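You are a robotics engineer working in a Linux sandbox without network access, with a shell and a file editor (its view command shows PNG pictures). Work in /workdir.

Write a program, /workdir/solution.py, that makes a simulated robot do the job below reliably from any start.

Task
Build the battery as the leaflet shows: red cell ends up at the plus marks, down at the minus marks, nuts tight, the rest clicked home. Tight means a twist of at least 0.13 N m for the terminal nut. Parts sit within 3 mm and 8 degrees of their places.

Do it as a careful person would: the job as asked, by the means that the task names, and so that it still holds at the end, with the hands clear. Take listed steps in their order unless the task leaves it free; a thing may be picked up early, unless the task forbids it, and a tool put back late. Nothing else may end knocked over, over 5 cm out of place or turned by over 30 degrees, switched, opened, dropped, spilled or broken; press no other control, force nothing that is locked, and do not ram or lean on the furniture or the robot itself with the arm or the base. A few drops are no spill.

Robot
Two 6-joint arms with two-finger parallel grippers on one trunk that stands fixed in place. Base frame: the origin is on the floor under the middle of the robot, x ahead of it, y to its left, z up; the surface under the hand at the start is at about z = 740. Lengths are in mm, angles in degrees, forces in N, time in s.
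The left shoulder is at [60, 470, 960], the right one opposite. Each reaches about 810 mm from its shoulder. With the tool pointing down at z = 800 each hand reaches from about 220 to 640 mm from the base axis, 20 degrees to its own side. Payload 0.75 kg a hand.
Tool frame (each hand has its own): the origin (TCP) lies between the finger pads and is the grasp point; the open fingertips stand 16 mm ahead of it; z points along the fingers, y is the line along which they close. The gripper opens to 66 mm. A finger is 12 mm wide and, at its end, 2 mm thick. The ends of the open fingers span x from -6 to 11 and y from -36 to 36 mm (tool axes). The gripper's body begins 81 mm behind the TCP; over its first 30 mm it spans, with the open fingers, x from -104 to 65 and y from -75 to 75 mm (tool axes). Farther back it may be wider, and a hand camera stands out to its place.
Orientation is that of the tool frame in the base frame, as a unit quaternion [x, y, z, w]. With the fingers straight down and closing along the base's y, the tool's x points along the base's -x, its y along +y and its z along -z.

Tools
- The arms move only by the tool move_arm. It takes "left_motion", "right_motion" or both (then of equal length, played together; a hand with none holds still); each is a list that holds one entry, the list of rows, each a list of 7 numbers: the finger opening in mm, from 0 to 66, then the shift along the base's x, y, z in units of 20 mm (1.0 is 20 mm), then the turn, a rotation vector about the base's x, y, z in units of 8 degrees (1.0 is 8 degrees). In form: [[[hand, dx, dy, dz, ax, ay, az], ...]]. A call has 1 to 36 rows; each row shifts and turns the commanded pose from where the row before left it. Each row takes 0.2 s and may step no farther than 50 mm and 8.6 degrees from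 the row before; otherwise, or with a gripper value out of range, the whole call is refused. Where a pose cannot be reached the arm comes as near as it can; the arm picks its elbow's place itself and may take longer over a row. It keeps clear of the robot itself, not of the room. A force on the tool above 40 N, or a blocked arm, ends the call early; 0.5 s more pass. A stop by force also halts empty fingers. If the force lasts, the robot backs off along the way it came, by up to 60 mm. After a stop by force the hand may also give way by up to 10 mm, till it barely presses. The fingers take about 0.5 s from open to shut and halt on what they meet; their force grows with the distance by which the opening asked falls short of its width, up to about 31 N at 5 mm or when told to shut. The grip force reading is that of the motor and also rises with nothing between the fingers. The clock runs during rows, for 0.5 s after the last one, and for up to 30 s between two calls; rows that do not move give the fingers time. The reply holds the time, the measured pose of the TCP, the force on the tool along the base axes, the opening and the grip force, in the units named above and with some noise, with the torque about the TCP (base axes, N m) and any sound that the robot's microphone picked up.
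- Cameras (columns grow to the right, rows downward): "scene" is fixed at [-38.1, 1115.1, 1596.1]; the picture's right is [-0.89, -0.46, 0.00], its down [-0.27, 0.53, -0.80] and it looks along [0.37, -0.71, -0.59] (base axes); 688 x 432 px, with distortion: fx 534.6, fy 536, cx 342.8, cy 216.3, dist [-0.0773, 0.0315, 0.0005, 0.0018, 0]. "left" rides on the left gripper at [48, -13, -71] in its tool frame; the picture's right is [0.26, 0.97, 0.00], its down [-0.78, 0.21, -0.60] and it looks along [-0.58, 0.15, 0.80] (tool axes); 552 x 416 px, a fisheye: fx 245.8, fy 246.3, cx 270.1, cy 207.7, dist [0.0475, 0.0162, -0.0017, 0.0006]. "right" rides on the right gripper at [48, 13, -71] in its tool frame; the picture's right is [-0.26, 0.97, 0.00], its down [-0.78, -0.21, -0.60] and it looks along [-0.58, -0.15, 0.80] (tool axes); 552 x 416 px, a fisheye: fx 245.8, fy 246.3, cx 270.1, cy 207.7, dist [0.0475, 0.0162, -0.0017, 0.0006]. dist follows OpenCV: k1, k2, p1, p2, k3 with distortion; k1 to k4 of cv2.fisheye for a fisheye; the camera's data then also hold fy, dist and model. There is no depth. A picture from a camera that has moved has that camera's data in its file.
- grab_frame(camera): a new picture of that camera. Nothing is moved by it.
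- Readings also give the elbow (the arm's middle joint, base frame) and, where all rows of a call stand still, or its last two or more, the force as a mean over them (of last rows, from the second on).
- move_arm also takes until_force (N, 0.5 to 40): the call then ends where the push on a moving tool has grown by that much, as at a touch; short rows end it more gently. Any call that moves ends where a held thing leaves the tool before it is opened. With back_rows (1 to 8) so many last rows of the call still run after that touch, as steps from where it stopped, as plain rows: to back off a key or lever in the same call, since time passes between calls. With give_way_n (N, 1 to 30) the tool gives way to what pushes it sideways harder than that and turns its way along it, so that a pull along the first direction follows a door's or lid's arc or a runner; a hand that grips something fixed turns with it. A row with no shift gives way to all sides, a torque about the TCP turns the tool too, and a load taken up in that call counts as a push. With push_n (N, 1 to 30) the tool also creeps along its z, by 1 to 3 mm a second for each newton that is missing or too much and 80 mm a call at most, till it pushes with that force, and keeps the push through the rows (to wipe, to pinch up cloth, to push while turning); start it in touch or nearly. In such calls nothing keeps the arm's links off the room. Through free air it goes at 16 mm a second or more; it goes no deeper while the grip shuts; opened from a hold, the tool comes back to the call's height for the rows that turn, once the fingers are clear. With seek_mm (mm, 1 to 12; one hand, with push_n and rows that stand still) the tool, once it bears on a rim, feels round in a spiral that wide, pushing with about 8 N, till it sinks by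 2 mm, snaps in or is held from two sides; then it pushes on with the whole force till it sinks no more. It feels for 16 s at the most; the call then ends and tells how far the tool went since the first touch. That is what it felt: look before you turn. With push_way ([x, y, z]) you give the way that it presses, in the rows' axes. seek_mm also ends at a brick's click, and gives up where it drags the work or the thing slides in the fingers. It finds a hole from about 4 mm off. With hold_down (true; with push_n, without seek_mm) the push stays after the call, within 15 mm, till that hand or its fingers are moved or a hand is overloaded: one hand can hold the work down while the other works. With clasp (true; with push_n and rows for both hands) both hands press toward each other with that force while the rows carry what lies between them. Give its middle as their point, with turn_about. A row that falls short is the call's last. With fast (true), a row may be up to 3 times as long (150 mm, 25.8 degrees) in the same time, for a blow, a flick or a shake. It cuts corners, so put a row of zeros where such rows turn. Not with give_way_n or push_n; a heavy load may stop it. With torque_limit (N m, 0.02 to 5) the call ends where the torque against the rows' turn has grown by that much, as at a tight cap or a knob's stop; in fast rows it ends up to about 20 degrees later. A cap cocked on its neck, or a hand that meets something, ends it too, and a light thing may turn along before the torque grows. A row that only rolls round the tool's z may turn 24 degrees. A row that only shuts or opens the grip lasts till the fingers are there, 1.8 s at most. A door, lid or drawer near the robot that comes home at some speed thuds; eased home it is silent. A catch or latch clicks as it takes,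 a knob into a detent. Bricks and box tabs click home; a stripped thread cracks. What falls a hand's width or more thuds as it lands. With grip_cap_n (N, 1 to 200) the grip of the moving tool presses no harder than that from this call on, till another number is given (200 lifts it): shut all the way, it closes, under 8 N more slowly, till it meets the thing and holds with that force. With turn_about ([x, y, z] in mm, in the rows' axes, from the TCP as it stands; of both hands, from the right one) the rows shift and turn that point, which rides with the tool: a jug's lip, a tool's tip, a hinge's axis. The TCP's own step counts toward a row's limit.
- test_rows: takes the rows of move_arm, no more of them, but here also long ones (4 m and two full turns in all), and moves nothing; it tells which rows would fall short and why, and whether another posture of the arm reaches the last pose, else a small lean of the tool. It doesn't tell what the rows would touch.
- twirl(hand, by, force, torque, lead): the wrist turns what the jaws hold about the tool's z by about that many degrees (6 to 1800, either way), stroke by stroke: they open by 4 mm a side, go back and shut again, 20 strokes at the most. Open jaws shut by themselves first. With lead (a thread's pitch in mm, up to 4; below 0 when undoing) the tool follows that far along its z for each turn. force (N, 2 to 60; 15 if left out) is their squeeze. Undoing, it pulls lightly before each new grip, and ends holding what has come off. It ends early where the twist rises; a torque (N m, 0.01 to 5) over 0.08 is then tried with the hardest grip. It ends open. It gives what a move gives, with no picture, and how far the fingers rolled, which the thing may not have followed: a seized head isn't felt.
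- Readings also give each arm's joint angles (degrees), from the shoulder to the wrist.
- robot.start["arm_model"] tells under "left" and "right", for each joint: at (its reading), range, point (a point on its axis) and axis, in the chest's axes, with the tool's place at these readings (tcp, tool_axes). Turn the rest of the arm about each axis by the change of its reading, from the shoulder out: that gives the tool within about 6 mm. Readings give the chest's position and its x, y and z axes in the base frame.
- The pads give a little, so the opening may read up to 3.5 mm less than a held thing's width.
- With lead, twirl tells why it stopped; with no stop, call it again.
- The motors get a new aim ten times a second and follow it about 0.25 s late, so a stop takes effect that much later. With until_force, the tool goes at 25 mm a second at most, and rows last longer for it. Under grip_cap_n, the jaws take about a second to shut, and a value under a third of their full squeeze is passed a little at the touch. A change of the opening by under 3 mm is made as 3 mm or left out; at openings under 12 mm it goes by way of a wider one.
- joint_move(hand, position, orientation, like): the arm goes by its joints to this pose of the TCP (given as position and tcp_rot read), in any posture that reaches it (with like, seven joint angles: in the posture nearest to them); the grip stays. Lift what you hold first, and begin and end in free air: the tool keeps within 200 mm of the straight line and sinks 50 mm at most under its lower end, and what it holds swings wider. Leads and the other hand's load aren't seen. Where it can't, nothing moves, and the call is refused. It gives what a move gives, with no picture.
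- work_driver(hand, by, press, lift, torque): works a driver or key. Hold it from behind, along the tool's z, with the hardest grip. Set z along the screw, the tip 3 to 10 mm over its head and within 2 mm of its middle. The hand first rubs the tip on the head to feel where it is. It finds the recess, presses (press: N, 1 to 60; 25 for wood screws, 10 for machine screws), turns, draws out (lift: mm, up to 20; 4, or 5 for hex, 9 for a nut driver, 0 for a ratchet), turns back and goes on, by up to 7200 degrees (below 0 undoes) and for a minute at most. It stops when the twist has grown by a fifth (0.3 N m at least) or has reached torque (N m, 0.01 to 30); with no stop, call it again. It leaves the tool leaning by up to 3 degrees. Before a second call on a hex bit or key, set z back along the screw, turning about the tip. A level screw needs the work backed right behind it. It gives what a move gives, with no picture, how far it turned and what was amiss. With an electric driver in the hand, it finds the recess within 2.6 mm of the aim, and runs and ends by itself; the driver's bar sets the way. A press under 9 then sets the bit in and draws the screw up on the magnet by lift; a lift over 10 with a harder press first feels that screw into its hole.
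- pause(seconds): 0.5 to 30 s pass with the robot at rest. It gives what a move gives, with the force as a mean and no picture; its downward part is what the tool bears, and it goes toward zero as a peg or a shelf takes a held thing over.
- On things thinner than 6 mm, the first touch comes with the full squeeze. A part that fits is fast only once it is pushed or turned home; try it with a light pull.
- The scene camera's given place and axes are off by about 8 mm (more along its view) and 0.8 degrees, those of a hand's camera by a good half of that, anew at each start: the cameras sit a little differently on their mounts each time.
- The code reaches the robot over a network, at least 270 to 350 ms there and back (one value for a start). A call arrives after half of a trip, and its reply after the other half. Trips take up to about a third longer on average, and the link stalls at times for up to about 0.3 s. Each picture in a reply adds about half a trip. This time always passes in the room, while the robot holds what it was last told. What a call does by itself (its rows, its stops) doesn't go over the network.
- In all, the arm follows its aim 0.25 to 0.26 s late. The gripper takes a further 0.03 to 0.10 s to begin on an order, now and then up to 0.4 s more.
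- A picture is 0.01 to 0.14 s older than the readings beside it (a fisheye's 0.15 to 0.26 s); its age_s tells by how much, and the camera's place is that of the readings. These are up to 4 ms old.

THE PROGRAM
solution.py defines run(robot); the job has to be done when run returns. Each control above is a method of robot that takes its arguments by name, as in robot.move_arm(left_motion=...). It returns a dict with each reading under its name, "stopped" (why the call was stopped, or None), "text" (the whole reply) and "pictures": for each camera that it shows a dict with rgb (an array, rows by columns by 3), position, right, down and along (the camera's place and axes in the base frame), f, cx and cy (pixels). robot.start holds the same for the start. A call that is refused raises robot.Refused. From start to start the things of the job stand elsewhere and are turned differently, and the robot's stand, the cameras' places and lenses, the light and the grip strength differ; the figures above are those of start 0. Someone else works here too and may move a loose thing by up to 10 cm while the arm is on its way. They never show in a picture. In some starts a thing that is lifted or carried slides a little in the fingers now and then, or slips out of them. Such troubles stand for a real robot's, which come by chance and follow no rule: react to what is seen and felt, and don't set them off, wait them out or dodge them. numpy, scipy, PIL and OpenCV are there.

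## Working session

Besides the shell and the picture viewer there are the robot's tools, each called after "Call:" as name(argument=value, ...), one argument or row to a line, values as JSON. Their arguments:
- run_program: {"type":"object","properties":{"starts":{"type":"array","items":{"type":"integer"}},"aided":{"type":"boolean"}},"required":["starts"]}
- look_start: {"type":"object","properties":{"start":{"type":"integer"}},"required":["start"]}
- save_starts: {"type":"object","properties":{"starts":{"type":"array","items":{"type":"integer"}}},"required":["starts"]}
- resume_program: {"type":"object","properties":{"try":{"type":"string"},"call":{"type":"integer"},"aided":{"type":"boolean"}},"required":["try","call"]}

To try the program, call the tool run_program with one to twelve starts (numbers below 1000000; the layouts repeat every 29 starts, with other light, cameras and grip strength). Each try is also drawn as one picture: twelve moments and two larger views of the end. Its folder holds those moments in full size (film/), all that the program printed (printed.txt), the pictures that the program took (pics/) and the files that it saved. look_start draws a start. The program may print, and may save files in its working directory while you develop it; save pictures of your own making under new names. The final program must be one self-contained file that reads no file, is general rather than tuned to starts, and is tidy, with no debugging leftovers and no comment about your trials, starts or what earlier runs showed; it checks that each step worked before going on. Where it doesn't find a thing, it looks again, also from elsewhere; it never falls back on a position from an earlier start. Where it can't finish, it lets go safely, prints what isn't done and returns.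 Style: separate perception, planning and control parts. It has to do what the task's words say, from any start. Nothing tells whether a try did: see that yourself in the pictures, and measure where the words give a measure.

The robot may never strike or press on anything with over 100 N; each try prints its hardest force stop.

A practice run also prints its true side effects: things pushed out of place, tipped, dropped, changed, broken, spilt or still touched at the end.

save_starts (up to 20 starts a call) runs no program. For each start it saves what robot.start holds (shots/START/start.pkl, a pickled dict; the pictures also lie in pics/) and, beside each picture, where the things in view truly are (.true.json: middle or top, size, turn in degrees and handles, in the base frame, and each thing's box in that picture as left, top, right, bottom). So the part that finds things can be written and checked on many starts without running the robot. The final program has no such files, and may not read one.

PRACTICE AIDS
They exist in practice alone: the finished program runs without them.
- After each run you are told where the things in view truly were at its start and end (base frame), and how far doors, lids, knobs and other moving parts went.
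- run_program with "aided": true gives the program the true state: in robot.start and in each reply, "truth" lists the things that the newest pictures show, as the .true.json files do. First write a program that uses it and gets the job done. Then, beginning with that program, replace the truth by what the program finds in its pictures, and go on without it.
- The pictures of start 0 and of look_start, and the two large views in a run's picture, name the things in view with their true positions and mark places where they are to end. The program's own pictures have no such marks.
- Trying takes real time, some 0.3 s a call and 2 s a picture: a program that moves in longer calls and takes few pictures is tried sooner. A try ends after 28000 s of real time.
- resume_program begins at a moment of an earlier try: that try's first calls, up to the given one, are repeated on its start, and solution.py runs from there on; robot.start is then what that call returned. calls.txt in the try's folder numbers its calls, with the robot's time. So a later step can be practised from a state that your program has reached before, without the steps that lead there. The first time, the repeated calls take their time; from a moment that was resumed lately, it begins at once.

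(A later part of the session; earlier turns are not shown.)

```bash
cd /workdir && cat src/50_planning.py src/60_arm_control.py
```

```text
# ======================================================================================
# PLANNING 1: holds, stances and routes of the hands
# ======================================================================================

SAFE_HEIGHT = TALLEST + 12
TRUNK_FRONT, TRUNK_TOP, LEAFLET_FOOT = 192.0, 852.0, 710.0
TRUNK = Solid.box((-100, TRUNK_FRONT - 20), (-400, 400), (0, TRUNK_TOP - 20))
MEETING_POINT = np.array([370.0, 0.0, 975.0])
PASS_COST, PUT_DOWN_COST = 5.0, 10.0
JOINT_MARGIN = np.array([4, 2.5, 4, 4, 4, 4])
OTHER = {"left": "right", "right": "left"}

Hold = collections.namedtuple("Hold", "tool width cost")
Stance = collections.namedtuple("Stance", "cost side hold tool opening")
Passing = collections.namedtuple("Passing", "cost frame hold")
Pull = collections.namedtuple("Pull", "cost side tool way")
NO_STANCE = Stance(math.inf, None, None, None, None)


def cheapest(options, default=NO_STANCE):
    return min(options, key=lambda option: option.cost, default=default)


def tips_at(point, rot):
    return pose(point - rot @ TIP, rot)


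@functools.cache
def holds_of(kind):
    """The tool's poses in a part's frame from which it can take the part."""
    holds = []
    for pinch in kind.pinches:
        for lean, roll in itertools.product(pinch.leans, (0, 180) if len(kind.twins) == 1 else (0,)):
            rot = turn(pinch.axis * lean) @ turn_onto(EY, pinch.axis) @ DOWN @ turn(EZ * roll)
            tool = tips_at(pinch.point + rot[:, 2] * (4 - 2.5 * abs(math.sin(math.radians(2 * lean)))), rot)
            body = [solid.distance(carry(inverse(tool), kind.corners)).min() for solid in HAND_BODY]
            if min(body) > 6:
                holds.append(Hold(tool, pinch.width, pinch.cost))
    return holds


def strain(side, tool):
    """How awkward a pose is for an arm; infinite if it cannot take the pose and lift from it."""
    span = max(norm(wrist_of(side, tool) + lift * EZ) for lift in (0, 35))
    if span > LONGEST_SPAN - 3:
        return math.inf
    x, _, z = carry(tool, hand_points(50)).T
    if ((x < TRUNK_FRONT) & (z < TRUNK_TOP)).any():
        return math.inf
    q = joints_for(side, tool)
    if not within_limits(q, JOINT_MARGIN) or q[4] < 12 or span < 200:
        return math.inf
    return (0.05 * max(span - 540, 0) + 0.02 * max(300 - span, 0) + 0.1 * max(30 - q[4], 0)
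            + 0.02 * max(abs(q[3]) - 60, 0) + 0.004 * abs(q[5])
            + 0.15 * max((x - 0.25 * (z - TABLE)).max() - LEAFLET_FOOT, 0))


class Room:
    """Tells how crowded the hand would be: by known solids, and by what the pictures do not show to be free.

    own holds the solids of the part that the hand is after, failed the poses in which it had no luck.
    """

    def __init__(self, table, solids, own=(), failed=()):
        self.table, self.solids, self.own, self.failed = table, list(solids), list(own), list(failed)

    def blocked(self, points):
        unknown = np.flatnonzero(points[:, 2] < TABLE + TALLEST)
        unknown = unknown[distance_to(self.solids + self.own, points[unknown]) > 3]
        blocked = np.zeros(len(points), bool)
        blocked[unknown] = ~self.table.free(points[unknown] + 2 * EZ)
        return blocked

    def crowding(self, tools, opening):
        hand = hand_points(round(opening))
        points = np.concatenate([carry(tool, hand) for tool in tools])
        clearance = np.minimum(distance_to(self.solids, points), points[:, 2] - TABLE + 2).reshape(len(tools), -1)
        clearance = (clearance - 0.06 * (TIP[2] - hand[:, 2])).min(1)
        cost = np.where(clearance < 0, math.inf, 0.7 * np.maximum(3 - clearance, 0))
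        possible = np.repeat(clearance >= 0, len(hand))
        blocked = np.zeros(len(points))
        blocked[possible] = self.blocked(points[possible])
        for failed in self.failed:
            cost += [3 * all(norm(off) < 25 for off in gap(failed, tool)) for tool in tools]
        return cost + 0.8 * blocked.reshape(len(tools), -1).sum(1)


def from_above(tool):
    return tool[2, 2] < -0.45 and abs(tool[2, 1]) < 0.45


def best_stance(side, hold, frames, room, spares, cant=0):
    """The best way for an arm to have a hold on a part at one of these poses, its fingers open by a spare.

    With a cant the hand also leans sideways, and the part squares itself as the fingers shut.
    """
    tools = [turned_about(hold.tool, turn(hold.tool[:3, 0] * cant), carry(hold.tool, 10 * EZ))] * len(frames)
    tools = list(filter(from_above, map(np.matmul, frames, tools)))
    costs = np.array([strain(side, tool) + 0.04 * angle_between(tool[:3, 2], -EZ) + hold.cost for tool in tools])
    tools, costs = list(itertools.compress(tools, costs < math.inf)), costs[costs < math.inf]
    options = []
    for rank, spare in enumerate(spares if tools else ()):
        opening = min(hold.width + spare, OPEN)
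        totals = costs + room.crowding(tools, opening) + rank + 0.2 * abs(cant)
        options.append(Stance(totals.min(), side, hold, tools[totals.argmin()], opening))
    return cheapest(options)


def twins_at(kind, frame):
    return [frame @ twin for twin in kind.twins]


def outline_of(kind, frame):
    """Points all over what a part covers of the table."""
    low, high = kind.corners.min(0), kind.corners.max(0)
    spans = [np.linspace(a, b, 2 + int(b - a) // 12) for a, b in zip(low, high)]
    points = carry(frame, list(itertools.product(*spans)))
    return np.unique(np.round(points[:, :2]), axis=0)


def hands_clash(first, second):
    """Whether two hands with these holds on one part come too near each other, open or shut."""
    for (one, other), spare in itertools.product(((first, second), (second, first)), (0, 12)):
        points = carry(inverse(other.tool) @ one.tool, hand_points(round(one.width + spare)))
        if (distance_to(finger_solids(other.width), points).min() < 1.5 or distance_to(HAND_BODY, points).min() < 15):
            return True
    return False


def best_meeting(side, kind, hold, other_hold):
    """The best pose in the air at which the other hand can take a part over, and its hold."""
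    options = []
    for twin in kind.twins[::3] if kind.is_round else kind.twins:
        second = other_hold._replace(tool=twin @ other_hold.tool)
        ways = hold.tool[:3, 2], second.tool[:3, 2]
        if angle_between(*ways) < 115 or hands_clash(hold, second):
            continue
        middle = (hold.tool[:3, 3] + second.tool[:3, 3]) / 2
        for roll in range(0, 360, 30):
            rot = turn(EY * roll) @ turn_onto(ways[0] - ways[1], -SIGN[side] * EY)
            frame = pose(MEETING_POINT - rot @ middle, rot)
            cost = 0.02 * (180 - angle_between(*ways))
            for who, tool in ((side, frame @ hold.tool), (OTHER[side], frame @ second.tool)):
                cost += strain(who, tool) + 3 * max(tool[2, 2], 0) + 0.02 * kind.radius * abs(tool[2, 0])
            options.append(Passing(cost, frame, second))
    return cheapest(options, Passing(math.inf, None, None))


class Ways:
    """The ways on to a seat from a hold: straight there, or through the other hand."""

    def __init__(self, seat, housing, room):
        self.seat, self.room = seat, room
        self.frames = twins_at(seat.kind, shifted(housing @ seat.pose, seat.release * EZ))
        self.ends = {side: sorted((self.direct(side, hold) for hold in holds_of(seat.kind)), key=lambda end: end.cost)
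                     for side in SIDES}

    def direct(self, side, hold):
        lean = angle_between((self.frames[0] @ hold.tool)[:3, 2], -EZ)
        if lean > self.seat.most_lean:
            return NO_STANCE
        stance = best_stance(side, hold, self.frames, self.room, (6,))
        cost = stance.cost + 0.04 * lean
        if self.seat.kind is CELL:
            sight = angle_between(carry(hold.tool, nominal_mount(side)[:3, 3]) - CELL.middle, self.seat.pose[2, :3])
            cost += 0.7 * max(17 - sight, 0)
        return stance._replace(cost=cost)

    def next_holds(self, side):
        """The arms and holds with which the part should be taken again after this arm has put it down."""
        ends = [end for ends in self.ends.values() for end in ends if end.cost < math.inf]
        usable = [end for end in ends if put_down_cost(self.seat.kind, end.hold, -0.6) < math.inf]
        return sorted(usable, key=lambda end: end.cost - 0.5 * (end.side == side))[:6]

    def passing(self, side, hold):
        options = []
        for end in self.ends[OTHER[side]][:3]:
            if end.cost < math.inf:
                meeting = best_meeting(side, self.seat.kind, hold, end.hold)
                options.append(meeting._replace(cost=meeting.cost + end.cost + PASS_COST))
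        return cheapest(options, Passing(math.inf, None, None))

    def cost(self, side, hold):
        direct = self.direct(side, hold).cost
        if direct < PASS_COST:
            return direct
        return min(direct, self.passing(side, hold).cost, PUT_DOWN_COST + put_down_cost(self.seat.kind, hold))


def rests_for(kind, hold, steep=-0.69):
    """The rests, with their costs, in which a hand with this hold can have a part on the table."""
    rests = [(rest @ twin, cost) for rest, cost in kind.rests for twin in kind.twins]
    return [(rest, cost) for rest, cost in rests if (rest @ hold.tool)[2, 2] < steep and abs((rest @ hold.tool)[2, 1]) < 0.1]


def put_down_cost(kind, hold, steep=-0.69):
    return min((cost for _, cost in rests_for(kind, hold, steep)), default=math.inf)


def plan_pick(kind, frame, room, onward):
    """The best stance for taking a part; onward(side, hold) is the cost of what follows."""
    stances = [best_stance(side, hold, twins_at(kind, frame), room, (14, 9), cant) for side in SIDES
               for hold in holds_of(kind) for cant in ((0, -5, 5, -10, 10) if kind.is_long else (0,))]
    best, onward_costs = NO_STANCE, {}
    for stance in sorted(stances, key=lambda stance: stance.cost):
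        if stance.cost < best.cost:
            key = stance.side, id(stance.hold)
            if key not in onward_costs:
                onward_costs[key] = onward(stance.side, stance.hold)
            best = cheapest([best, stance._replace(cost=stance.cost + onward_costs[key])])
    return best


def plan_touch(point, room, sides=SIDES):
    """The best stance for the shut fingertips at a point, from above."""
    frames = [flat_pose(point, yaw) for yaw in range(0, 360, 15)]
    holds = [Hold(tips_at(0 * EZ, turn(EY * lean) @ DOWN), 0, 0.05 * abs(lean)) for lean in range(-45, 46, 15)]
    return cheapest(best_stance(side, hold, frames, room, (0,)) for side in sides for hold in holds)


def plan_pull(kind, frame, room):
    """Where shut fingertips can press on a long part that is out of reach, and which way they slide it."""
    top = kind.solids[0].corners[:, 2].max()
    stance = cheapest(plan_touch(carry(frame, [x, y, top + 4]), room) for x in (-40, -14, 14, 40) for y in (-12.85, 12.85))
    if not stance.side:
        return stance
    side, outline, options = stance.side, np.insert(outline_of(kind, frame), 2, TABLE + 2, 1), []
    for angle, length in itertools.product(range(-60, 61, 20), (40, 60, 80, 100)):
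        way = length * bearing(heading(SHOULDER[side] - frame[:3, 3]) + angle)
        tools = [twin @ hold.tool for twin in twins_at(kind, shifted(frame, way)) for hold in holds_of(kind)]
        far = norm((frame[:3, 3] + way - SHOULDER[side])[:2]) - 600
        cost = min([strain(side, tool) for tool in tools if tool[2, 2] < -0.75] + [5 + 0.05 * far])
        cost += sum(0.2 * room.blocked(outline + share * way).sum() for share in (0.4, 0.8, 1.2))
        cost += room.crowding([shifted(stance.tool, way)], 0)[0] + 0.02 * length
        options.append(Pull(cost, side, shifted(stance.tool, -4 * EZ), way))
    return cheapest(options)


def raised(side, tool, outline):
    """The pose lifted until the hand and its load clear everything on the table."""
    return within_reach(side, shifted(tool, max(TABLE + SAFE_HEIGHT - carry(tool, outline)[:, 2].min(), 0) * EZ))


def plan_route(side, q, target, outline):
    """Joint angles up to the safe height, across and straight down to a pose."""
    start, path = forward(side, q), [q]
    if raised(side, start, outline)[2, 3] > start[2, 3] + 3:
        path += straight_path(side, q, raised(side, start, outline), 25)
    above = raised(side, target, outline)
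    for q in joint_path(side, path[-1], joints_for(side, above)):
        path.append(joints_for(side, raised(side, forward(side, q), outline), q))
    if above[2, 3] > target[2, 3] + 0.5:
        path += straight_path(side, path[-1], target, 25)
    return path[1:]


def plan_view(side, mount, q, target, outline, solids, before, distance):
    """A safe pose from which the hand's camera sees a point past the solids, unlike the camera's poses before."""
    options, around = [], target + grid(20, 20 * EX, 20 * EY)
    solids = [solid for solid in solids + [TRUNK] if solid.distance(target) > 12]
    for lean, roll, slant in itertools.product((0, 15, 30, 45), range(0, 360, 45), (18, 28)):
        rot = turn(EZ * heading(target - SHOULDER[side])) @ turn(-EY * lean) @ DOWN @ turn(EZ * roll)
        ray = rot @ turn(-EY * slant) @ unit([0, 0.1 * SIGN[side], 1])
        if ray[2] > -0.5:
            continue
        tool = pose(target - ray * distance - rot @ mount[:3, 3], rot)
        back = max(TABLE + SAFE_HEIGHT - carry(tool, outline)[:, 2].min(), 0) / -ray[2]
        tool = shifted(tool, -ray * back)
        cost = (0.3 * strain(side, tool) + 0.02 * back + 0.05 * max(angle_between(ray, -EZ) - 22, 0) + 0.01 * lean
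                + 0.004 * np.abs(joints_for(side, tool) - q).max() + 0.02 * slant)
        if cost < math.inf:
            cost += 8 * np.mean(np.any([solid.hides(carry(tool, mount[:3, 3]), around, 0) for solid in solids], 0))
        for eye in before:
            cost += 0.1 * max(35 - angle_between(ray, target - eye[:3, 3]), 0)
            cost += 0.03 * max(70 - norm(gap(eye, tool @ mount)[1]), 0)
        options.append(Stance(cost, side, None, tool, OPEN))
    return cheapest(options)


# ======================================================================================
# CONTROL 1: the arms
# ======================================================================================

ROW_SHIFT, ROW_TURN, MOST_ROWS = 20.0, 8.0, 36
LIGHT_JOINTS = [0, 3, 4, 5]
JOINT_STIFFNESS = np.array([0.75, 4.6, 4.0, 1.4, 0.65, 0.18])  # N m a degree

Load = collections.namedtuple("Load", "kind pose width")


def give_of(side, q):
    """How far each joint's command lies from its reading at rest (sag), and the friction around that."""
    load = max(0.0, (norm(arm_frames(side, q)[1][3, :2] - SHOULDER[side][:2]) - 110) / 285)
    return np.array([0, -load, -0.38, 0, -0.1, 0]), np.array([0.24, 0.2 + 0.34 * load, 0.36, 0.12, 0.1, 0.16])


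def strain_for(side, q, force, point):
    """How far each joint's command must lie beyond the joint for a point of the tool to exert a force."""
    tool, points, axes = arm_frames(side, q)
    return np.cross(axes, carry(tool, point) - points) @ force / 1000 / JOINT_STIFFNESS


class Trouble(Exception):
    """A step did not work."""


class Arm:
    """One arm. Poses given to it and taken from it are true ones: the motors' offsets are allowed for.

    Each joint rests short of its command by its sag and, against the way it last went, by its friction.
    The commanded pose (aim) is adrift after a call that was stopped or that moved the hand by itself.
    """

    def __init__(self, rig, side):
        self.rig, self.side = rig, side
        self.mount, self.mat = nominal_mount(side), None
        self.offsets, self.bias, self.strain = np.zeros(6), np.zeros(6), np.zeros(6)
        self.opening, self.load, self.parked, self.adrift = OPEN, None, False, True
        self.read(rig.reply)
        self.aim = self.reading

    def read(self, reply):
        def value(name):
            return np.array(reply[f"{self.side}_{name}"], float)

        self.reading = pose(value("position"), Rotation.from_quat(value("tcp_rot")).as_matrix())
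        flip = -SIGN[self.side]
        self.told = value("joint angles")
        told = self.told[[0, 1, 3, 4, 5, 6]] * [flip, 1, 1, flip, 1, flip]
        solved = joints_for(self.side, self.reading, told)
        self.motors = told if np.abs(solved - told).max() > 1.5 else solved
        self.width = float(value("grip_width"))
        self.force = value("mean force" if f"{self.side}_mean force" in reply else "force")
        self.moment = value("moment")

    @property
    def joints(self):
        return self.motors + self.offsets

    @property
    def tool(self):
        return forward(self.side, self.joints)

    @property
    def outline(self):
        """Points of the hand and its load, in the tool's frame."""
        points = hand_points(round(self.width))
        return np.vstack([points, carry(self.load.pose, self.load.kind.corners)]) if self.load else points

    @property
    def hold(self):
        return Hold(inverse(self.load.pose), self.load.width + 1, 0)

    def load_solids(self):
        return placed(self.load.kind.solids, self.tool @ self.load.pose) if self.load else []

    def lead(self):
        """By how much each joint's command lies beyond its reading, less the sag and the strain."""
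        commanded = joints_for(self.side, self.aim, self.motors)
        return commanded - self.motors - give_of(self.side, self.joints)[0] - self.bias - self.strain

    def commands(self, path, exact, strain):
        """Commanded poses that make the joints follow a path in spite of sag and friction.

        The motors ignore a very short last step, so an exact path ends with a swing of the
        command that stays within the shoulder's friction.
        """
        last, aims = self.joints, []
        way = np.clip(self.lead() / give_of(self.side, last)[1], -1, 1)
        for q, extra in zip(path, np.linspace(self.strain, strain, len(path) + 1)[1:]):
            moving = np.abs(q - last) > 0.05
            way, last = np.where(moving, np.sign(q - last), way), np.where(moving, q, last)
            sag, friction = give_of(self.side, q)
            aims.append(q - self.offsets + sag + self.bias + way * friction + extra)
        if exact:
            aims.insert(-1, aims[-1] - np.eye(6)[1] * math.copysign(2 * friction[1], way[1]))
            aims.insert(-2, aims[-1])
        return [forward(self.side, q) for q in aims]

    def rows(self, poses, still):
        rows, last = [], self.aim
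        for frame in poses:
            shift, spin = gap(last, frame)
            count = max(1, math.ceil(norm(shift) / 49), math.ceil(norm(spin) / 8.5))
            rows += [[self.opening, *(shift / count / ROW_SHIFT), *(spin / count / ROW_TURN)]] * count
            last = frame
        rows += [[self.opening] + [0] * 6] * still
        return [[float(x) for x in row] for row in rows]

    def lose_aim(self):
        self.aim, self.strain, self.adrift = self.reading, np.zeros(6), True

    def send(self, poses, still=0, **options):
        """Plays the commanded poses; tells whether they all ran."""
        rows = self.rows(poses, still)
        calls = math.ceil(len(rows) / MOST_ROWS)
        for part in np.array_split(np.array(rows), calls):
            reply = self.rig.call("move_arm", **{f"{self.side}_motion": [part.tolist()]}, **options)
            if reply["stopped"] or "out of reach" in reply["text"]:
                self.lose_aim()
                return False
        self.aim = poses[-1] if poses else self.aim
        return True

    def follow(self, path, free=True, still=0, force=(0, 0, 0), point=TIP, **options):
        """Goes along a joint path, by its end exerting a force. In free air it learns from where it comes to rest."""
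        strain = strain_for(self.side, path[-1], np.array(force, float), point)
        aims = self.commands(path, free, strain)
        self.strain, self.parked = strain, False
        done = self.send(aims, still, **options)
        if done and free and not self.adrift:
            lead, friction = self.lead(), give_of(self.side, self.joints)[1]
            self.bias = np.clip(self.bias + lead - np.clip(lead, -friction, friction), -1, 1)
        return done

    def line_to(self, target, step=30.0):
        return straight_path(self.side, self.joints, target, step)

    def bear(self, force, point=TIP, rows=6):
        """Stays where it is and brings its downward push to so many newtons."""
        return self.follow([self.joints] * rows, False, 2, -force * EZ, point)

    def settle(self, target, within=0.7, point=TIP, way=-EZ, tries=3):
        """Goes straight to a pose in free air, and puts a point of the tool exactly on its line along way."""
        across = np.eye(3) - 0.8 * np.outer(way, way)
        for _ in range(tries):
            tool = self.tool
            off, spin = carry(target, point) - carry(tool, point), gap(tool, target)[1]
            if norm(across @ off) < within and norm(spin) < 0.3 + within:
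                break
            if not self.follow(self.line_to(target, 20)):
                raise Trouble(f"the {self.side} hand was stopped")

    def grip(self, opening):
        self.opening = float(np.clip(opening, 0, OPEN))
        self.send([], 1)
        return self.width

    def look(self, blinds=True):
        picture = self.rig.robot.grab_frame(camera=self.side)["pictures"][self.side]
        mat = mat_colour(picture["rgb"])
        if mat is not None:
            self.mat = mat if self.mat is None else 0.7 * self.mat + 0.3 * mat
        tool = self.tool
        return View(picture, tool @ self.mount, MAT_COLOUR if self.mat is None else self.mat,
                    placed(finger_solids(self.width), tool) if blinds else (), self.side, self.motors)

    def sync(self):
        """Makes the commanded pose a known one again; the hand must be in free air."""
        frame = within_reach(self.side, forward(self.side, self.motors + give_of(self.side, self.joints)[0]))
        self.rig.call("joint_move", hand=self.side, position=frame[:3, 3].tolist(),
                      orientation=Rotation.from_matrix(frame[:3, :3]).as_quat().tolist(), like=self.told.tolist())
        self.aim, self.adrift = frame, False

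    def find_camera(self):
        shots = []
        for opening in (22, 45, OPEN):
            self.opening = opening
            self.send([], 3)
            shots.append((self.look(), self.width))
        mount = find_mount(self.side, shots)
        if mount is not None:
            self.mount = mount
        return mount is not None


class Rig:
    """The robot with its two arms, its last reply and the number of clicks heard."""

    def __init__(self, robot):
        self.robot, self.reply, self.clicks = robot, robot.start, 0
        self.arms = {side: Arm(self, side) for side in SIDES}

    def call(self, name, **arguments):
        try:
            self.reply = getattr(self.robot, name)(**arguments)
        except self.robot.Refused as refusal:
            raise Trouble(f"the robot refused: {refusal}") from refusal
        self.clicks += bool(re.search(r"heard:.*(click|snap)", self.reply["text"]))
        for arm in self.arms.values():
            arm.read(self.reply)
        return self.reply
```

```bash
cd /workdir && cat src/70_skills.py src/75_fitting.py
```

```text
# ======================================================================================
# CONTROL 2: going, looking, taking and putting down
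# ======================================================================================

SURVEY = ((300, 470, 0), (300, 260, 0), (300, 40, 0), (520, 40, 25), (560, 250, 15), (560, 470, 10))
HOVER = 30.0
SEATED = 2.5


class Hands:
    """Both arms together with what is known of the scene."""

    def __init__(self, robot):
        self.rig, self.scene = Rig(robot), Scene()
        self.arms, self.failed = self.rig.arms, []
        self.housing_known, self.table_known = False, False

    def known_solids(self):
        return (self.scene.assembly_solids() if self.housing_known else []) + self.scene.laid_solids()

    def room(self, own=()):
        return Room(self.scene.table, self.known_solids(), own, self.failed)

    # ---- going

    def check_load(self, arm):
        if arm.load and arm.width < arm.load.width - 4:
            kind, arm.load, self.table_known = arm.load.kind, None, False
            raise Trouble(f"the {kind.name} slipped out of the {arm.side} hand")

    def move(self, arm, path, free=True):
        done = arm.follow(path, free)
        self.check_load(arm)
        if not done:
            raise Trouble(f"the {arm.side} hand was stopped")

    def rise(self, arm):
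        """Goes straight up to the safe height, gently at first."""
        top = raised(arm.side, arm.tool, arm.outline)
        height = top[2, 3] - arm.tool[2, 3]
        if height > 4:
            path = arm.line_to(shifted(arm.tool, min(height, 35) * EZ), 12)
            self.move(arm, path if height < 35 else path[:-2] + straight_path(arm.side, path[-3], top, 30))
        if arm.adrift:
            arm.sync()

    def travel(self, arm, target, opening=None, alone=True):
        if alone:
            self.park(self.arms[OTHER[arm.side]])
        self.rise(arm)
        if opening is not None:
            arm.opening = opening
        self.move(arm, plan_route(arm.side, arm.joints, target, arm.outline))

    def park(self, arm):
        if not arm.parked:
            self.travel(arm, pose([330, 400 * SIGN[arm.side], 975], DOWN), alone=False)
            arm.parked = True

    # ---- looking

    def look(self, arm):
        """A picture that is also kept for the map of the table."""
        view = arm.look()
        self.scene.table.glances.append(Glance(view, self.known_solids() + arm.load_solids()))
        return view

    def look_at(self, arm, target, before=(), distance=185.0):
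        stance = plan_view(arm.side, arm.mount, arm.joints, target, arm.outline, self.known_solids(), before, distance)
        if stance.cost == math.inf:
            raise Trouble("a place is beyond the camera's reach")
        self.travel(arm, stance.tool, None if arm.load else OPEN)
        return self.look(arm)

    def nearest_arm(self, point):
        return min(self.arms.values(), key=lambda arm: norm(point - SHOULDER[arm.side]) + 25 * arm.parked)

    def survey(self, arm, twist=0):
        """Looks all over this arm's side of the table."""
        for x, y, lean in SURVEY:
            at = np.array([x, y * SIGN[arm.side], 985.0])
            roll = wrap(twist + (150 * SIGN[arm.side] if x > 400 else 0), 330)
            rot = turn(EZ * heading(at - SHOULDER[arm.side])) @ turn(-EY * lean) @ DOWN @ turn(EZ * roll)
            self.travel(arm, pose(at, rot), None if arm.load else OPEN)
            self.look(arm)

    def learn_from(self, arm, fit):
        """Takes in a sighting of the housing; returns the housing's pose as this arm sees it now."""
        calibration, seen = self.scene.calibration, inverse(arm.tool) @ fit.pose
        off = offset_of(fit.pose, calibration.housing)
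        if norm(off[:2]) > 2.5 + 2.5 * math.sqrt(calibration.doubt(arm.side)[0]):
            calibration.loosen(30)
        calibration.update(arm.side, arm.motors, seen, fit.covariance)
        trace("housing", arm.side, "%.2f" % fit.support, fit.found, off, "H", calibration.state[12:], "off", calibration.offsets(arm.side))
        for each in self.arms.values():
            each.offsets = calibration.offsets(each.side)
        for view in (glance.view for glance in self.scene.table.glances):
            view.eye = forward(view.side, view.motors + calibration.offsets(view.side)) @ self.arms[view.side].mount
        return arm.tool @ seen

    def see_housing(self, arm, view, others=()):
        """The housing's pose in a view, searched for ever more widely; None if it does not show."""
        for reach, swing in ((0, 0), (30, 8), (110, 32)):
            fit = self.scene.fit_housing(view, reach, swing, arm.load_solids() + list(others))
            if fit.good(0.5, 50):
                return self.learn_from(arm, fit)
            trace("no housing", reach, fit.support, fit.found)
        return None

    def calibrate(self, arm, count):
        """Looks at the housing from several sides; tells how often it showed."""
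        eyes, seen = [], 0
        for _ in range(count):
            try:
                view = self.look_at(arm, carry(self.scene.housing, DECK * EZ), eyes, 200)
            except Trouble:
                break
            eyes.append(view.eye)
            seen += self.see_housing(arm, view) is not None
        return seen

    def locate(self, kind, spot):
        """A part near a spot, fitted in two close views; None if there is none."""
        arm = self.nearest_arm(spot)
        view = self.look_at(arm, np.array([*spot[:2], TABLE + kind.middle[2]]))
        blobs = [at for mark in kind.marks for _, at, _ in self.scene.table.glances[-1].spots(mark)]
        near = sorted((at for at in blobs if norm((at - spot)[:2]) < 20 + 0.6 * kind.radius), key=lambda at: norm(at - spot))
        fit = best_fit(find_part(view, kind, at) for at in near[:2] or [spot])
        trace_fit("look", kind, fit, view)
        if not fit.good(0.45):
            return None
        view = self.look_at(arm, carry(fit.pose, kind.middle), [view.eye])
        fit = max(refit(view, kind, fit), find_part(view, kind, carry(fit.pose, kind.middle), 6), key=lambda f: f.good())
        trace_fit("again", kind, fit, view)
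        return fit if fit.good() else None

    def feel_load(self, arm, view):
        """Measures how the part lies in the hand."""
        fit = fit_in_hand(view, arm.tool, arm.load)
        trace_fit("held", arm.load.kind, fit, view, arm, offset_of(fit.pose, arm.load.pose))
        if fit.good(0.6):
            arm.load = arm.load._replace(pose=fit.pose)
        return fit.good(0.6)

    # ---- taking and putting down

    def close_on(self, arm, kind, frame, hold):
        """Shuts the fingers on a part, which they then centre and square between them."""
        width = arm.grip(0)
        trace("grip", width, hold.width, offset_of(arm.tool, frame @ hold.tool))
        if not hold.width - 4 < width < hold.width + 3:
            arm.grip(hold.width + 12)
            raise Trouble(f"the fingers missed the {kind.name}")
        off = offset_of(frame @ hold.tool, arm.tool) * [1, 0, 1, 0, 1, 0]
        arm.load = Load(kind, nudge(off) @ inverse(hold.tool), width)

    def descend(self, arm, target, within=3.5):
        """Goes down to a pose among things; tells whether nothing held the hand up."""
        for beyond in (0, 2):
            self.move(arm, arm.line_to(shifted(target, -beyond * EZ), 10), False)
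            if arm.tool[2, 3] < target[2, 3] + 2:
                break
        return arm.tool[2, 3] < target[2, 3] + within

    def take(self, kind, fit, stance):
        """Takes a part from the table and lifts it."""
        arm, frame = self.arms[stance.side], levelled(kind, fit)
        twin = min(kind.twins, key=lambda twin: norm(gap(frame @ twin @ stance.hold.tool, stance.tool)[1]))
        grasp = inverse(frame) @ stance.tool
        self.failed.append(stance.tool)
        self.travel(arm, shifted(stance.tool, HOVER * EZ), stance.opening)
        view = self.look(arm)
        fit = refit(view, kind, fit)
        trace_fit("hover", kind, fit, view)
        if not fit.good(0.5) or norm(carry(fit.pose, kind.middle) - carry(frame, kind.middle)) > 9:
            self.table_known = False
            raise Trouble(f"the {kind.name} is no longer where it was")
        frame = levelled(kind, fit)
        target = frame @ grasp
        target[2, 3] += max(TABLE + 0.5 - carry(target, hand_points(round(stance.opening)))[:, 2].min(), 0)
        arm.settle(shifted(target, 18 * EZ), 1.2)
        if not self.descend(arm, target):
            raise Trouble(f"something is in the way at the {kind.name}")
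        self.close_on(arm, kind, frame, stance.hold._replace(tool=twin @ stance.hold.tool))
        self.failed.pop()
        self.forget(kind, frame)
        self.rise(arm)
        self.feel_load(arm, self.look(arm))

    def forget(self, kind, frame, blobs=True):
        """A part leaves this place."""
        if blobs:
            self.scene.table.forget(kind, carry(frame, kind.middle), 4)
        self.scene.laid = [(other, at) for other, at in self.scene.laid if norm(gap(at, frame)[0]) > 15]

    def pull(self, kind, frame, room):
        """Slides a far part nearer with the fingertips; returns about where it is then."""
        pull = plan_pull(kind, frame, room)
        trace("pull", pull.cost, pull.side, pull.tool, pull[-1])
        if pull.cost == math.inf:
            raise Trouble(f"the {kind.name} is out of reach")
        arm = self.arms[pull.side]
        self.failed.append(pull.tool)
        self.travel(arm, shifted(pull.tool, HOVER * EZ), 0)
        arm.settle(shifted(pull.tool, 10 * EZ), 1.5)
        in_hole = self.descend(arm, shifted(pull.tool, -4 * EZ), 1.0)
        force = (0 if in_hole else -4) * EZ
        arm.follow([arm.joints] * 2, False, 1, force)
        trace("pressed", in_hole, gap(pull.tool, arm.tool)[0], arm.force)
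        arm.follow(arm.line_to(shifted(arm.tool, pull.way), 5), False, 0, force)
        trace("pulled", gap(pull.tool, arm.tool)[0], arm.force)
        self.rise(arm)
        self.forget(kind, frame)
        return shifted(frame, pull.way)

    def let_go(self, arm, opening):
        arm.grip(opening)
        arm.load = None

    def put_down(self, arm, tool):
        """Sets the load on the table, at this pose of the tool."""
        load = arm.load
        self.travel(arm, shifted(tool, 20 * EZ))
        frame = tool @ load.pose
        if self.feel_load(arm, arm.look()):
            tool = frame @ inverse(arm.load.pose)
        if not self.descend(arm, shifted(tool, -1.0 * EZ)):
            raise Trouble(f"something lies under the {load.kind.name}")
        frame = arm.tool @ arm.load.pose
        arm.bear(0, rows=1)
        self.let_go(arm, load.width + 11)
        self.rise(arm)
        return frame

    def pass_over(self, giver, passing):
        """The other hand takes the load over in the air."""
        taker, kind, hold = self.arms[OTHER[giver.side]], giver.load.kind, passing.hold
        self.travel(giver, passing.frame @ inverse(giver.load.pose))
        self.feel_load(giver, giver.look())
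        frame = giver.tool @ giver.load.pose
        self.travel(taker, frame @ hold.tool @ pose(-70 * EZ), hold.width + 14, alone=False)
        try:
            self.take_over(taker, giver, kind, frame, hold)
            self.let_go(giver, giver.load.width + 14)
        finally:
            empty = giver if taker.load else taker
            self.move(empty, empty.line_to(empty.tool @ pose(-70 * EZ), 20))
            self.park(empty)
        self.check_load(taker)
        self.feel_load(taker, taker.look())

    def take_over(self, taker, giver, kind, frame, hold):
        for back in (40, 22):
            taker.settle(frame @ hold.tool @ pose(-back * EZ), 1.0, way=taker.tool[:3, 2])
            self.check_load(giver)
            view = taker.look()
            view.blinds += placed(finger_solids(giver.width) + HAND_BODY, giver.tool)
            fit = fit_offered(view, kind, frame, taker.tool)
            trace_fit("offered", kind, fit, view, None, offset_of(fit.pose, frame))
            frame = fit.pose if fit.good(0.6) else frame
        taker.settle(frame @ hold.tool @ pose(-18 * EZ), 1.0, way=taker.tool[:3, 2])
        self.move(taker, taker.line_to(frame @ hold.tool, 10), False)
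        self.close_on(taker, kind, frame, hold)

    # ---- parts in the housing

    def inspect(self, arm, seat):
        """How high above its seat a part stands, by up to three views; None if it is not there."""
        frame, eyes, heights = self.scene.housing @ seat.pose, [], []
        for _ in range(3):
            near = norm(gap(arm.tool, frame)[0]) < 170 and not eyes
            view = self.look(arm) if near else self.look_at(arm, carry(frame, seat.kind.middle), eyes, 165)
            eyes.append(view.eye)
            housing = self.see_housing(arm, view, placed(seat.kind.solids, frame))
            if housing is not None:
                fit = self.scene.fit_in_seat(view, seat, housing)
                trace_fit("seated", seat.kind, fit, view, None, offset_of(fit.pose, housing @ seat.pose))
                if fit.good(0.4, 8):
                    heights.append(gap(housing @ seat.pose, fit.pose)[0][2])
                    if abs(heights[-1]) < SEATED - 0.7:
                        break
        return min(heights, key=abs, default=None)

    def press(self, seat, height, forces):
        """Presses on the top of a part in its seat, ever harder until it clicks; returns the arm that did."""
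        corners = carry(seat.pose, seat.kind.corners)
        top = np.array([*seat.pose[:2, 3] + [0, 5.2 * (seat.kind is DISC)], corners[:, 2].max() + height])
        stance = plan_touch(carry(self.scene.housing, top + 4 * EZ), self.room())
        if stance.cost == math.inf:
            raise Trouble(f"the {seat.name} is out of reach")
        arm, clicks = self.arms[stance.side], self.rig.clicks
        self.travel(arm, shifted(stance.tool, HOVER * EZ), OPEN)
        housing = self.see_housing(arm, arm.look(), placed(seat.kind.solids, self.scene.housing @ seat.pose))
        target = tips_at(carry(self.scene.housing if housing is None else housing, top), stance.tool[:3, :3])
        arm.grip(0)
        arm.settle(shifted(target, 5 * EZ), 0.7)
        self.descend(arm, shifted(target, (-2 - 6 * (seat.kind is SPACER)) * EZ))
        for force in forces:
            if self.rig.clicks == clicks and not arm.adrift:
                arm.bear(force, rows=3)
                trace("press", force, carry(arm.tool, TIP) - carry(target, TIP), arm.force)
        arm.bear(0, rows=2)
        self.rise(arm)
        arm.grip(OPEN)
        return arm


# ======================================================================================
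# CONTROL 3: fitting a held part into its seat
# ======================================================================================

SEARCH = np.array([(0, 0), (0, 0), (1.2, 0), (-1.2, 0), (0, 1.2), (0, -1.2), (0, 0)])
PUSHES = (9, 15, 20, 25, 30)


class Fitting:
    """Brings the load of one arm into a seat."""

    def __init__(self, hands, seat, stance):
        self.hands, self.scene, self.seat, self.stance = hands, hands.scene, seat, stance
        self.arm, self.housing = hands.arms[stance.side], hands.scene.housing
        self.goal = inverse(self.housing) @ shifted(stance.tool @ self.arm.load.pose, -seat.release * EZ)
        low = seat.kind.corners[np.argmin(seat.kind.corners @ self.goal[2, :3])]
        self.foot = np.array([0, 0, low[2]])
        self.unseen = 0
        self.top = STUD_TOP + 2 if seat.kind is CELL else seat.travel + 10

    def tool_at(self, height, aside=(0, 0)):
        """The tool's pose with the part so high above its seat."""
        return self.housing @ pose([*aside, height]) @ self.goal @ inverse(self.arm.load.pose)

    def foot_in_hand(self):
        return carry(self.arm.load.pose, self.foot)

    def place(self):
        """Where the part's foot is now, from its seat, along the housing's axes."""
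        foot = carry(inverse(self.housing) @ self.arm.tool @ self.arm.load.pose, self.foot)
        return foot - carry(self.goal, self.foot)

    def best_sight(self):
        """A pose near the seat, at the safe height, from which the load hides little of the housing."""
        arm, options = self.arm, []
        above = raised(arm.side, self.tool_at(self.seat.travel + 20), arm.outline)
        view = copy.copy(self.scene.table.glances[-1].view)
        for shift in grid(60, 60 * EX, 60 * EY):
            tool = within_reach(arm.side, shifted(above, shift))
            view.eye = tool @ arm.mount
            view.blinds = placed(finger_solids(arm.width) + placed(arm.load.kind.solids, arm.load.pose), tool)
            count = len(visible_edges(view, self.scene.assembly_shape, self.housing))
            cost = 0.5 * norm(shift) - min(count, 200) + 1.5 * max(TRUNK_FRONT + 90 - tool[0, 3], 0)
            options.append(Stance(cost, arm.side, None, tool, None))
        return cheapest(options).tool

    def approach(self):
        self.hands.travel(self.arm, self.best_sight())
        view = self.hands.look(self.arm)
        self.hands.feel_load(self.arm, view)
        housing = self.hands.see_housing(self.arm, view)
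        if housing is None or norm(gap(housing, self.housing)[0]) > 12:
            raise Trouble("the housing is no longer where it was")
        self.housing = housing
        self.hands.travel(self.arm, self.tool_at(self.top))

    def measure(self):
        """Finds the part and the housing in one picture."""
        view = self.arm.look()
        seen = self.hands.feel_load(self.arm, view)
        fit = fit_pose([(view, self.scene.assembly_shape)], self.housing, [1.5, 1.5, 1, 0.4, 0.4, 0.6],
                       others=self.arm.load_solids())
        trace_fit("aim", HOUSING, fit, view, None, offset_of(fit.pose, self.housing))
        if fit.good(0.45, 25):
            self.housing = fit.pose
        elif fit.expected > 60:
            raise Trouble("the housing is no longer where it was")
        trace("place", self.place())
        swing = angle_between(self.tool_at(0)[:3, 2], self.stance.tool[:3, 2])
        self.unseen = 0 if seen else self.unseen + 1
        if swing > min(12, self.seat.most_lean + 2) or self.unseen > 2:
            raise Trouble(f"the {self.seat.name} has swung in the fingers")

    def aim(self, height, within, aside=(0, 0)):
        """Lines the part up at a height above its seat."""
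        arm = self.arm
        for _ in range(3):
            self.measure()
            target = self.tool_at(height, aside)
            if norm(self.place()[:2] - aside) < within and norm(gap(target, arm.tool)[1]) < 0.5 + within:
                break
            arm.settle(target, within, self.foot_in_hand())
            self.hands.check_load(arm)

    def lower(self, depth, aside=(0, 0), patience=3):
        """Lowers the part stage by stage until it is at a height or stalls; returns its height then.

        It is only pressed if it stalls where it should go on.
        """
        arm, stalls = self.arm, 0
        while stalls < patience and self.place()[2] > depth + 1.5:
            height = self.place()[2]
            goal = max(height - (3 if stalls else 7 if patience > 1 else 12), depth - 1.5)
            arm.follow(arm.line_to(self.tool_at(goal, aside), 5), False, 0, -3.5 * stalls * EZ, self.foot_in_hand())
            self.hands.check_load(arm)
            trace("lower", goal, self.place(), "F", arm.force)
            stalls = stalls + 1 if self.place()[2] > height - min(0.4 * (height - goal), 4) else 0
            if stalls and self.place()[2] > self.seat.travel - 3 and norm(self.place()[:2]) > 2:
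                break
        self.scene.calibration.loosen(1.5)
        return self.place()[2]

    def back_up(self, height):
        self.hands.move(self.arm, self.arm.line_to(self.tool_at(height), 5))

    def insert(self):
        """Gets the part into its seat's mouth and down as far as it goes freely, feeling round if it catches."""
        seat = self.seat
        for aside in SEARCH:
            if self.place()[2] > seat.travel + 20:
                self.aim(self.top, 2.0)
                if self.lower(seat.travel + 7, patience=1) > seat.travel + 12:
                    self.back_up(self.top)
                    continue
            self.aim(seat.travel + 4, 0.8, aside)
            if self.lower(seat.release, aside) < seat.caught:
                return
            self.measure()
            if seat.kind is NUT and norm(self.place()[:2]) + 0.6 * max(self.place()[2] - NUT_START, -1) < 1.4:
                return
            self.back_up(seat.travel + 6)
        raise Trouble(f"the {seat.name} does not go into its seat")

    def push(self):
        """Pushes the part in ever harder, until it clicks or slides in the fingers."""
        arm, clicks = self.arm, self.hands.rig.clicks
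        for force in PUSHES:
            arm.bear(force, self.foot_in_hand(), 3)
            trace("push", force, self.place(), arm.force)
            if self.hands.rig.clicks > clicks or self.place()[2] < -3.5 or arm.adrift:
                break

    def let_go(self):
        self.arm.bear(0, self.foot_in_hand(), 2)
        self.hands.let_go(self.arm, self.arm.load.width + 8)
```

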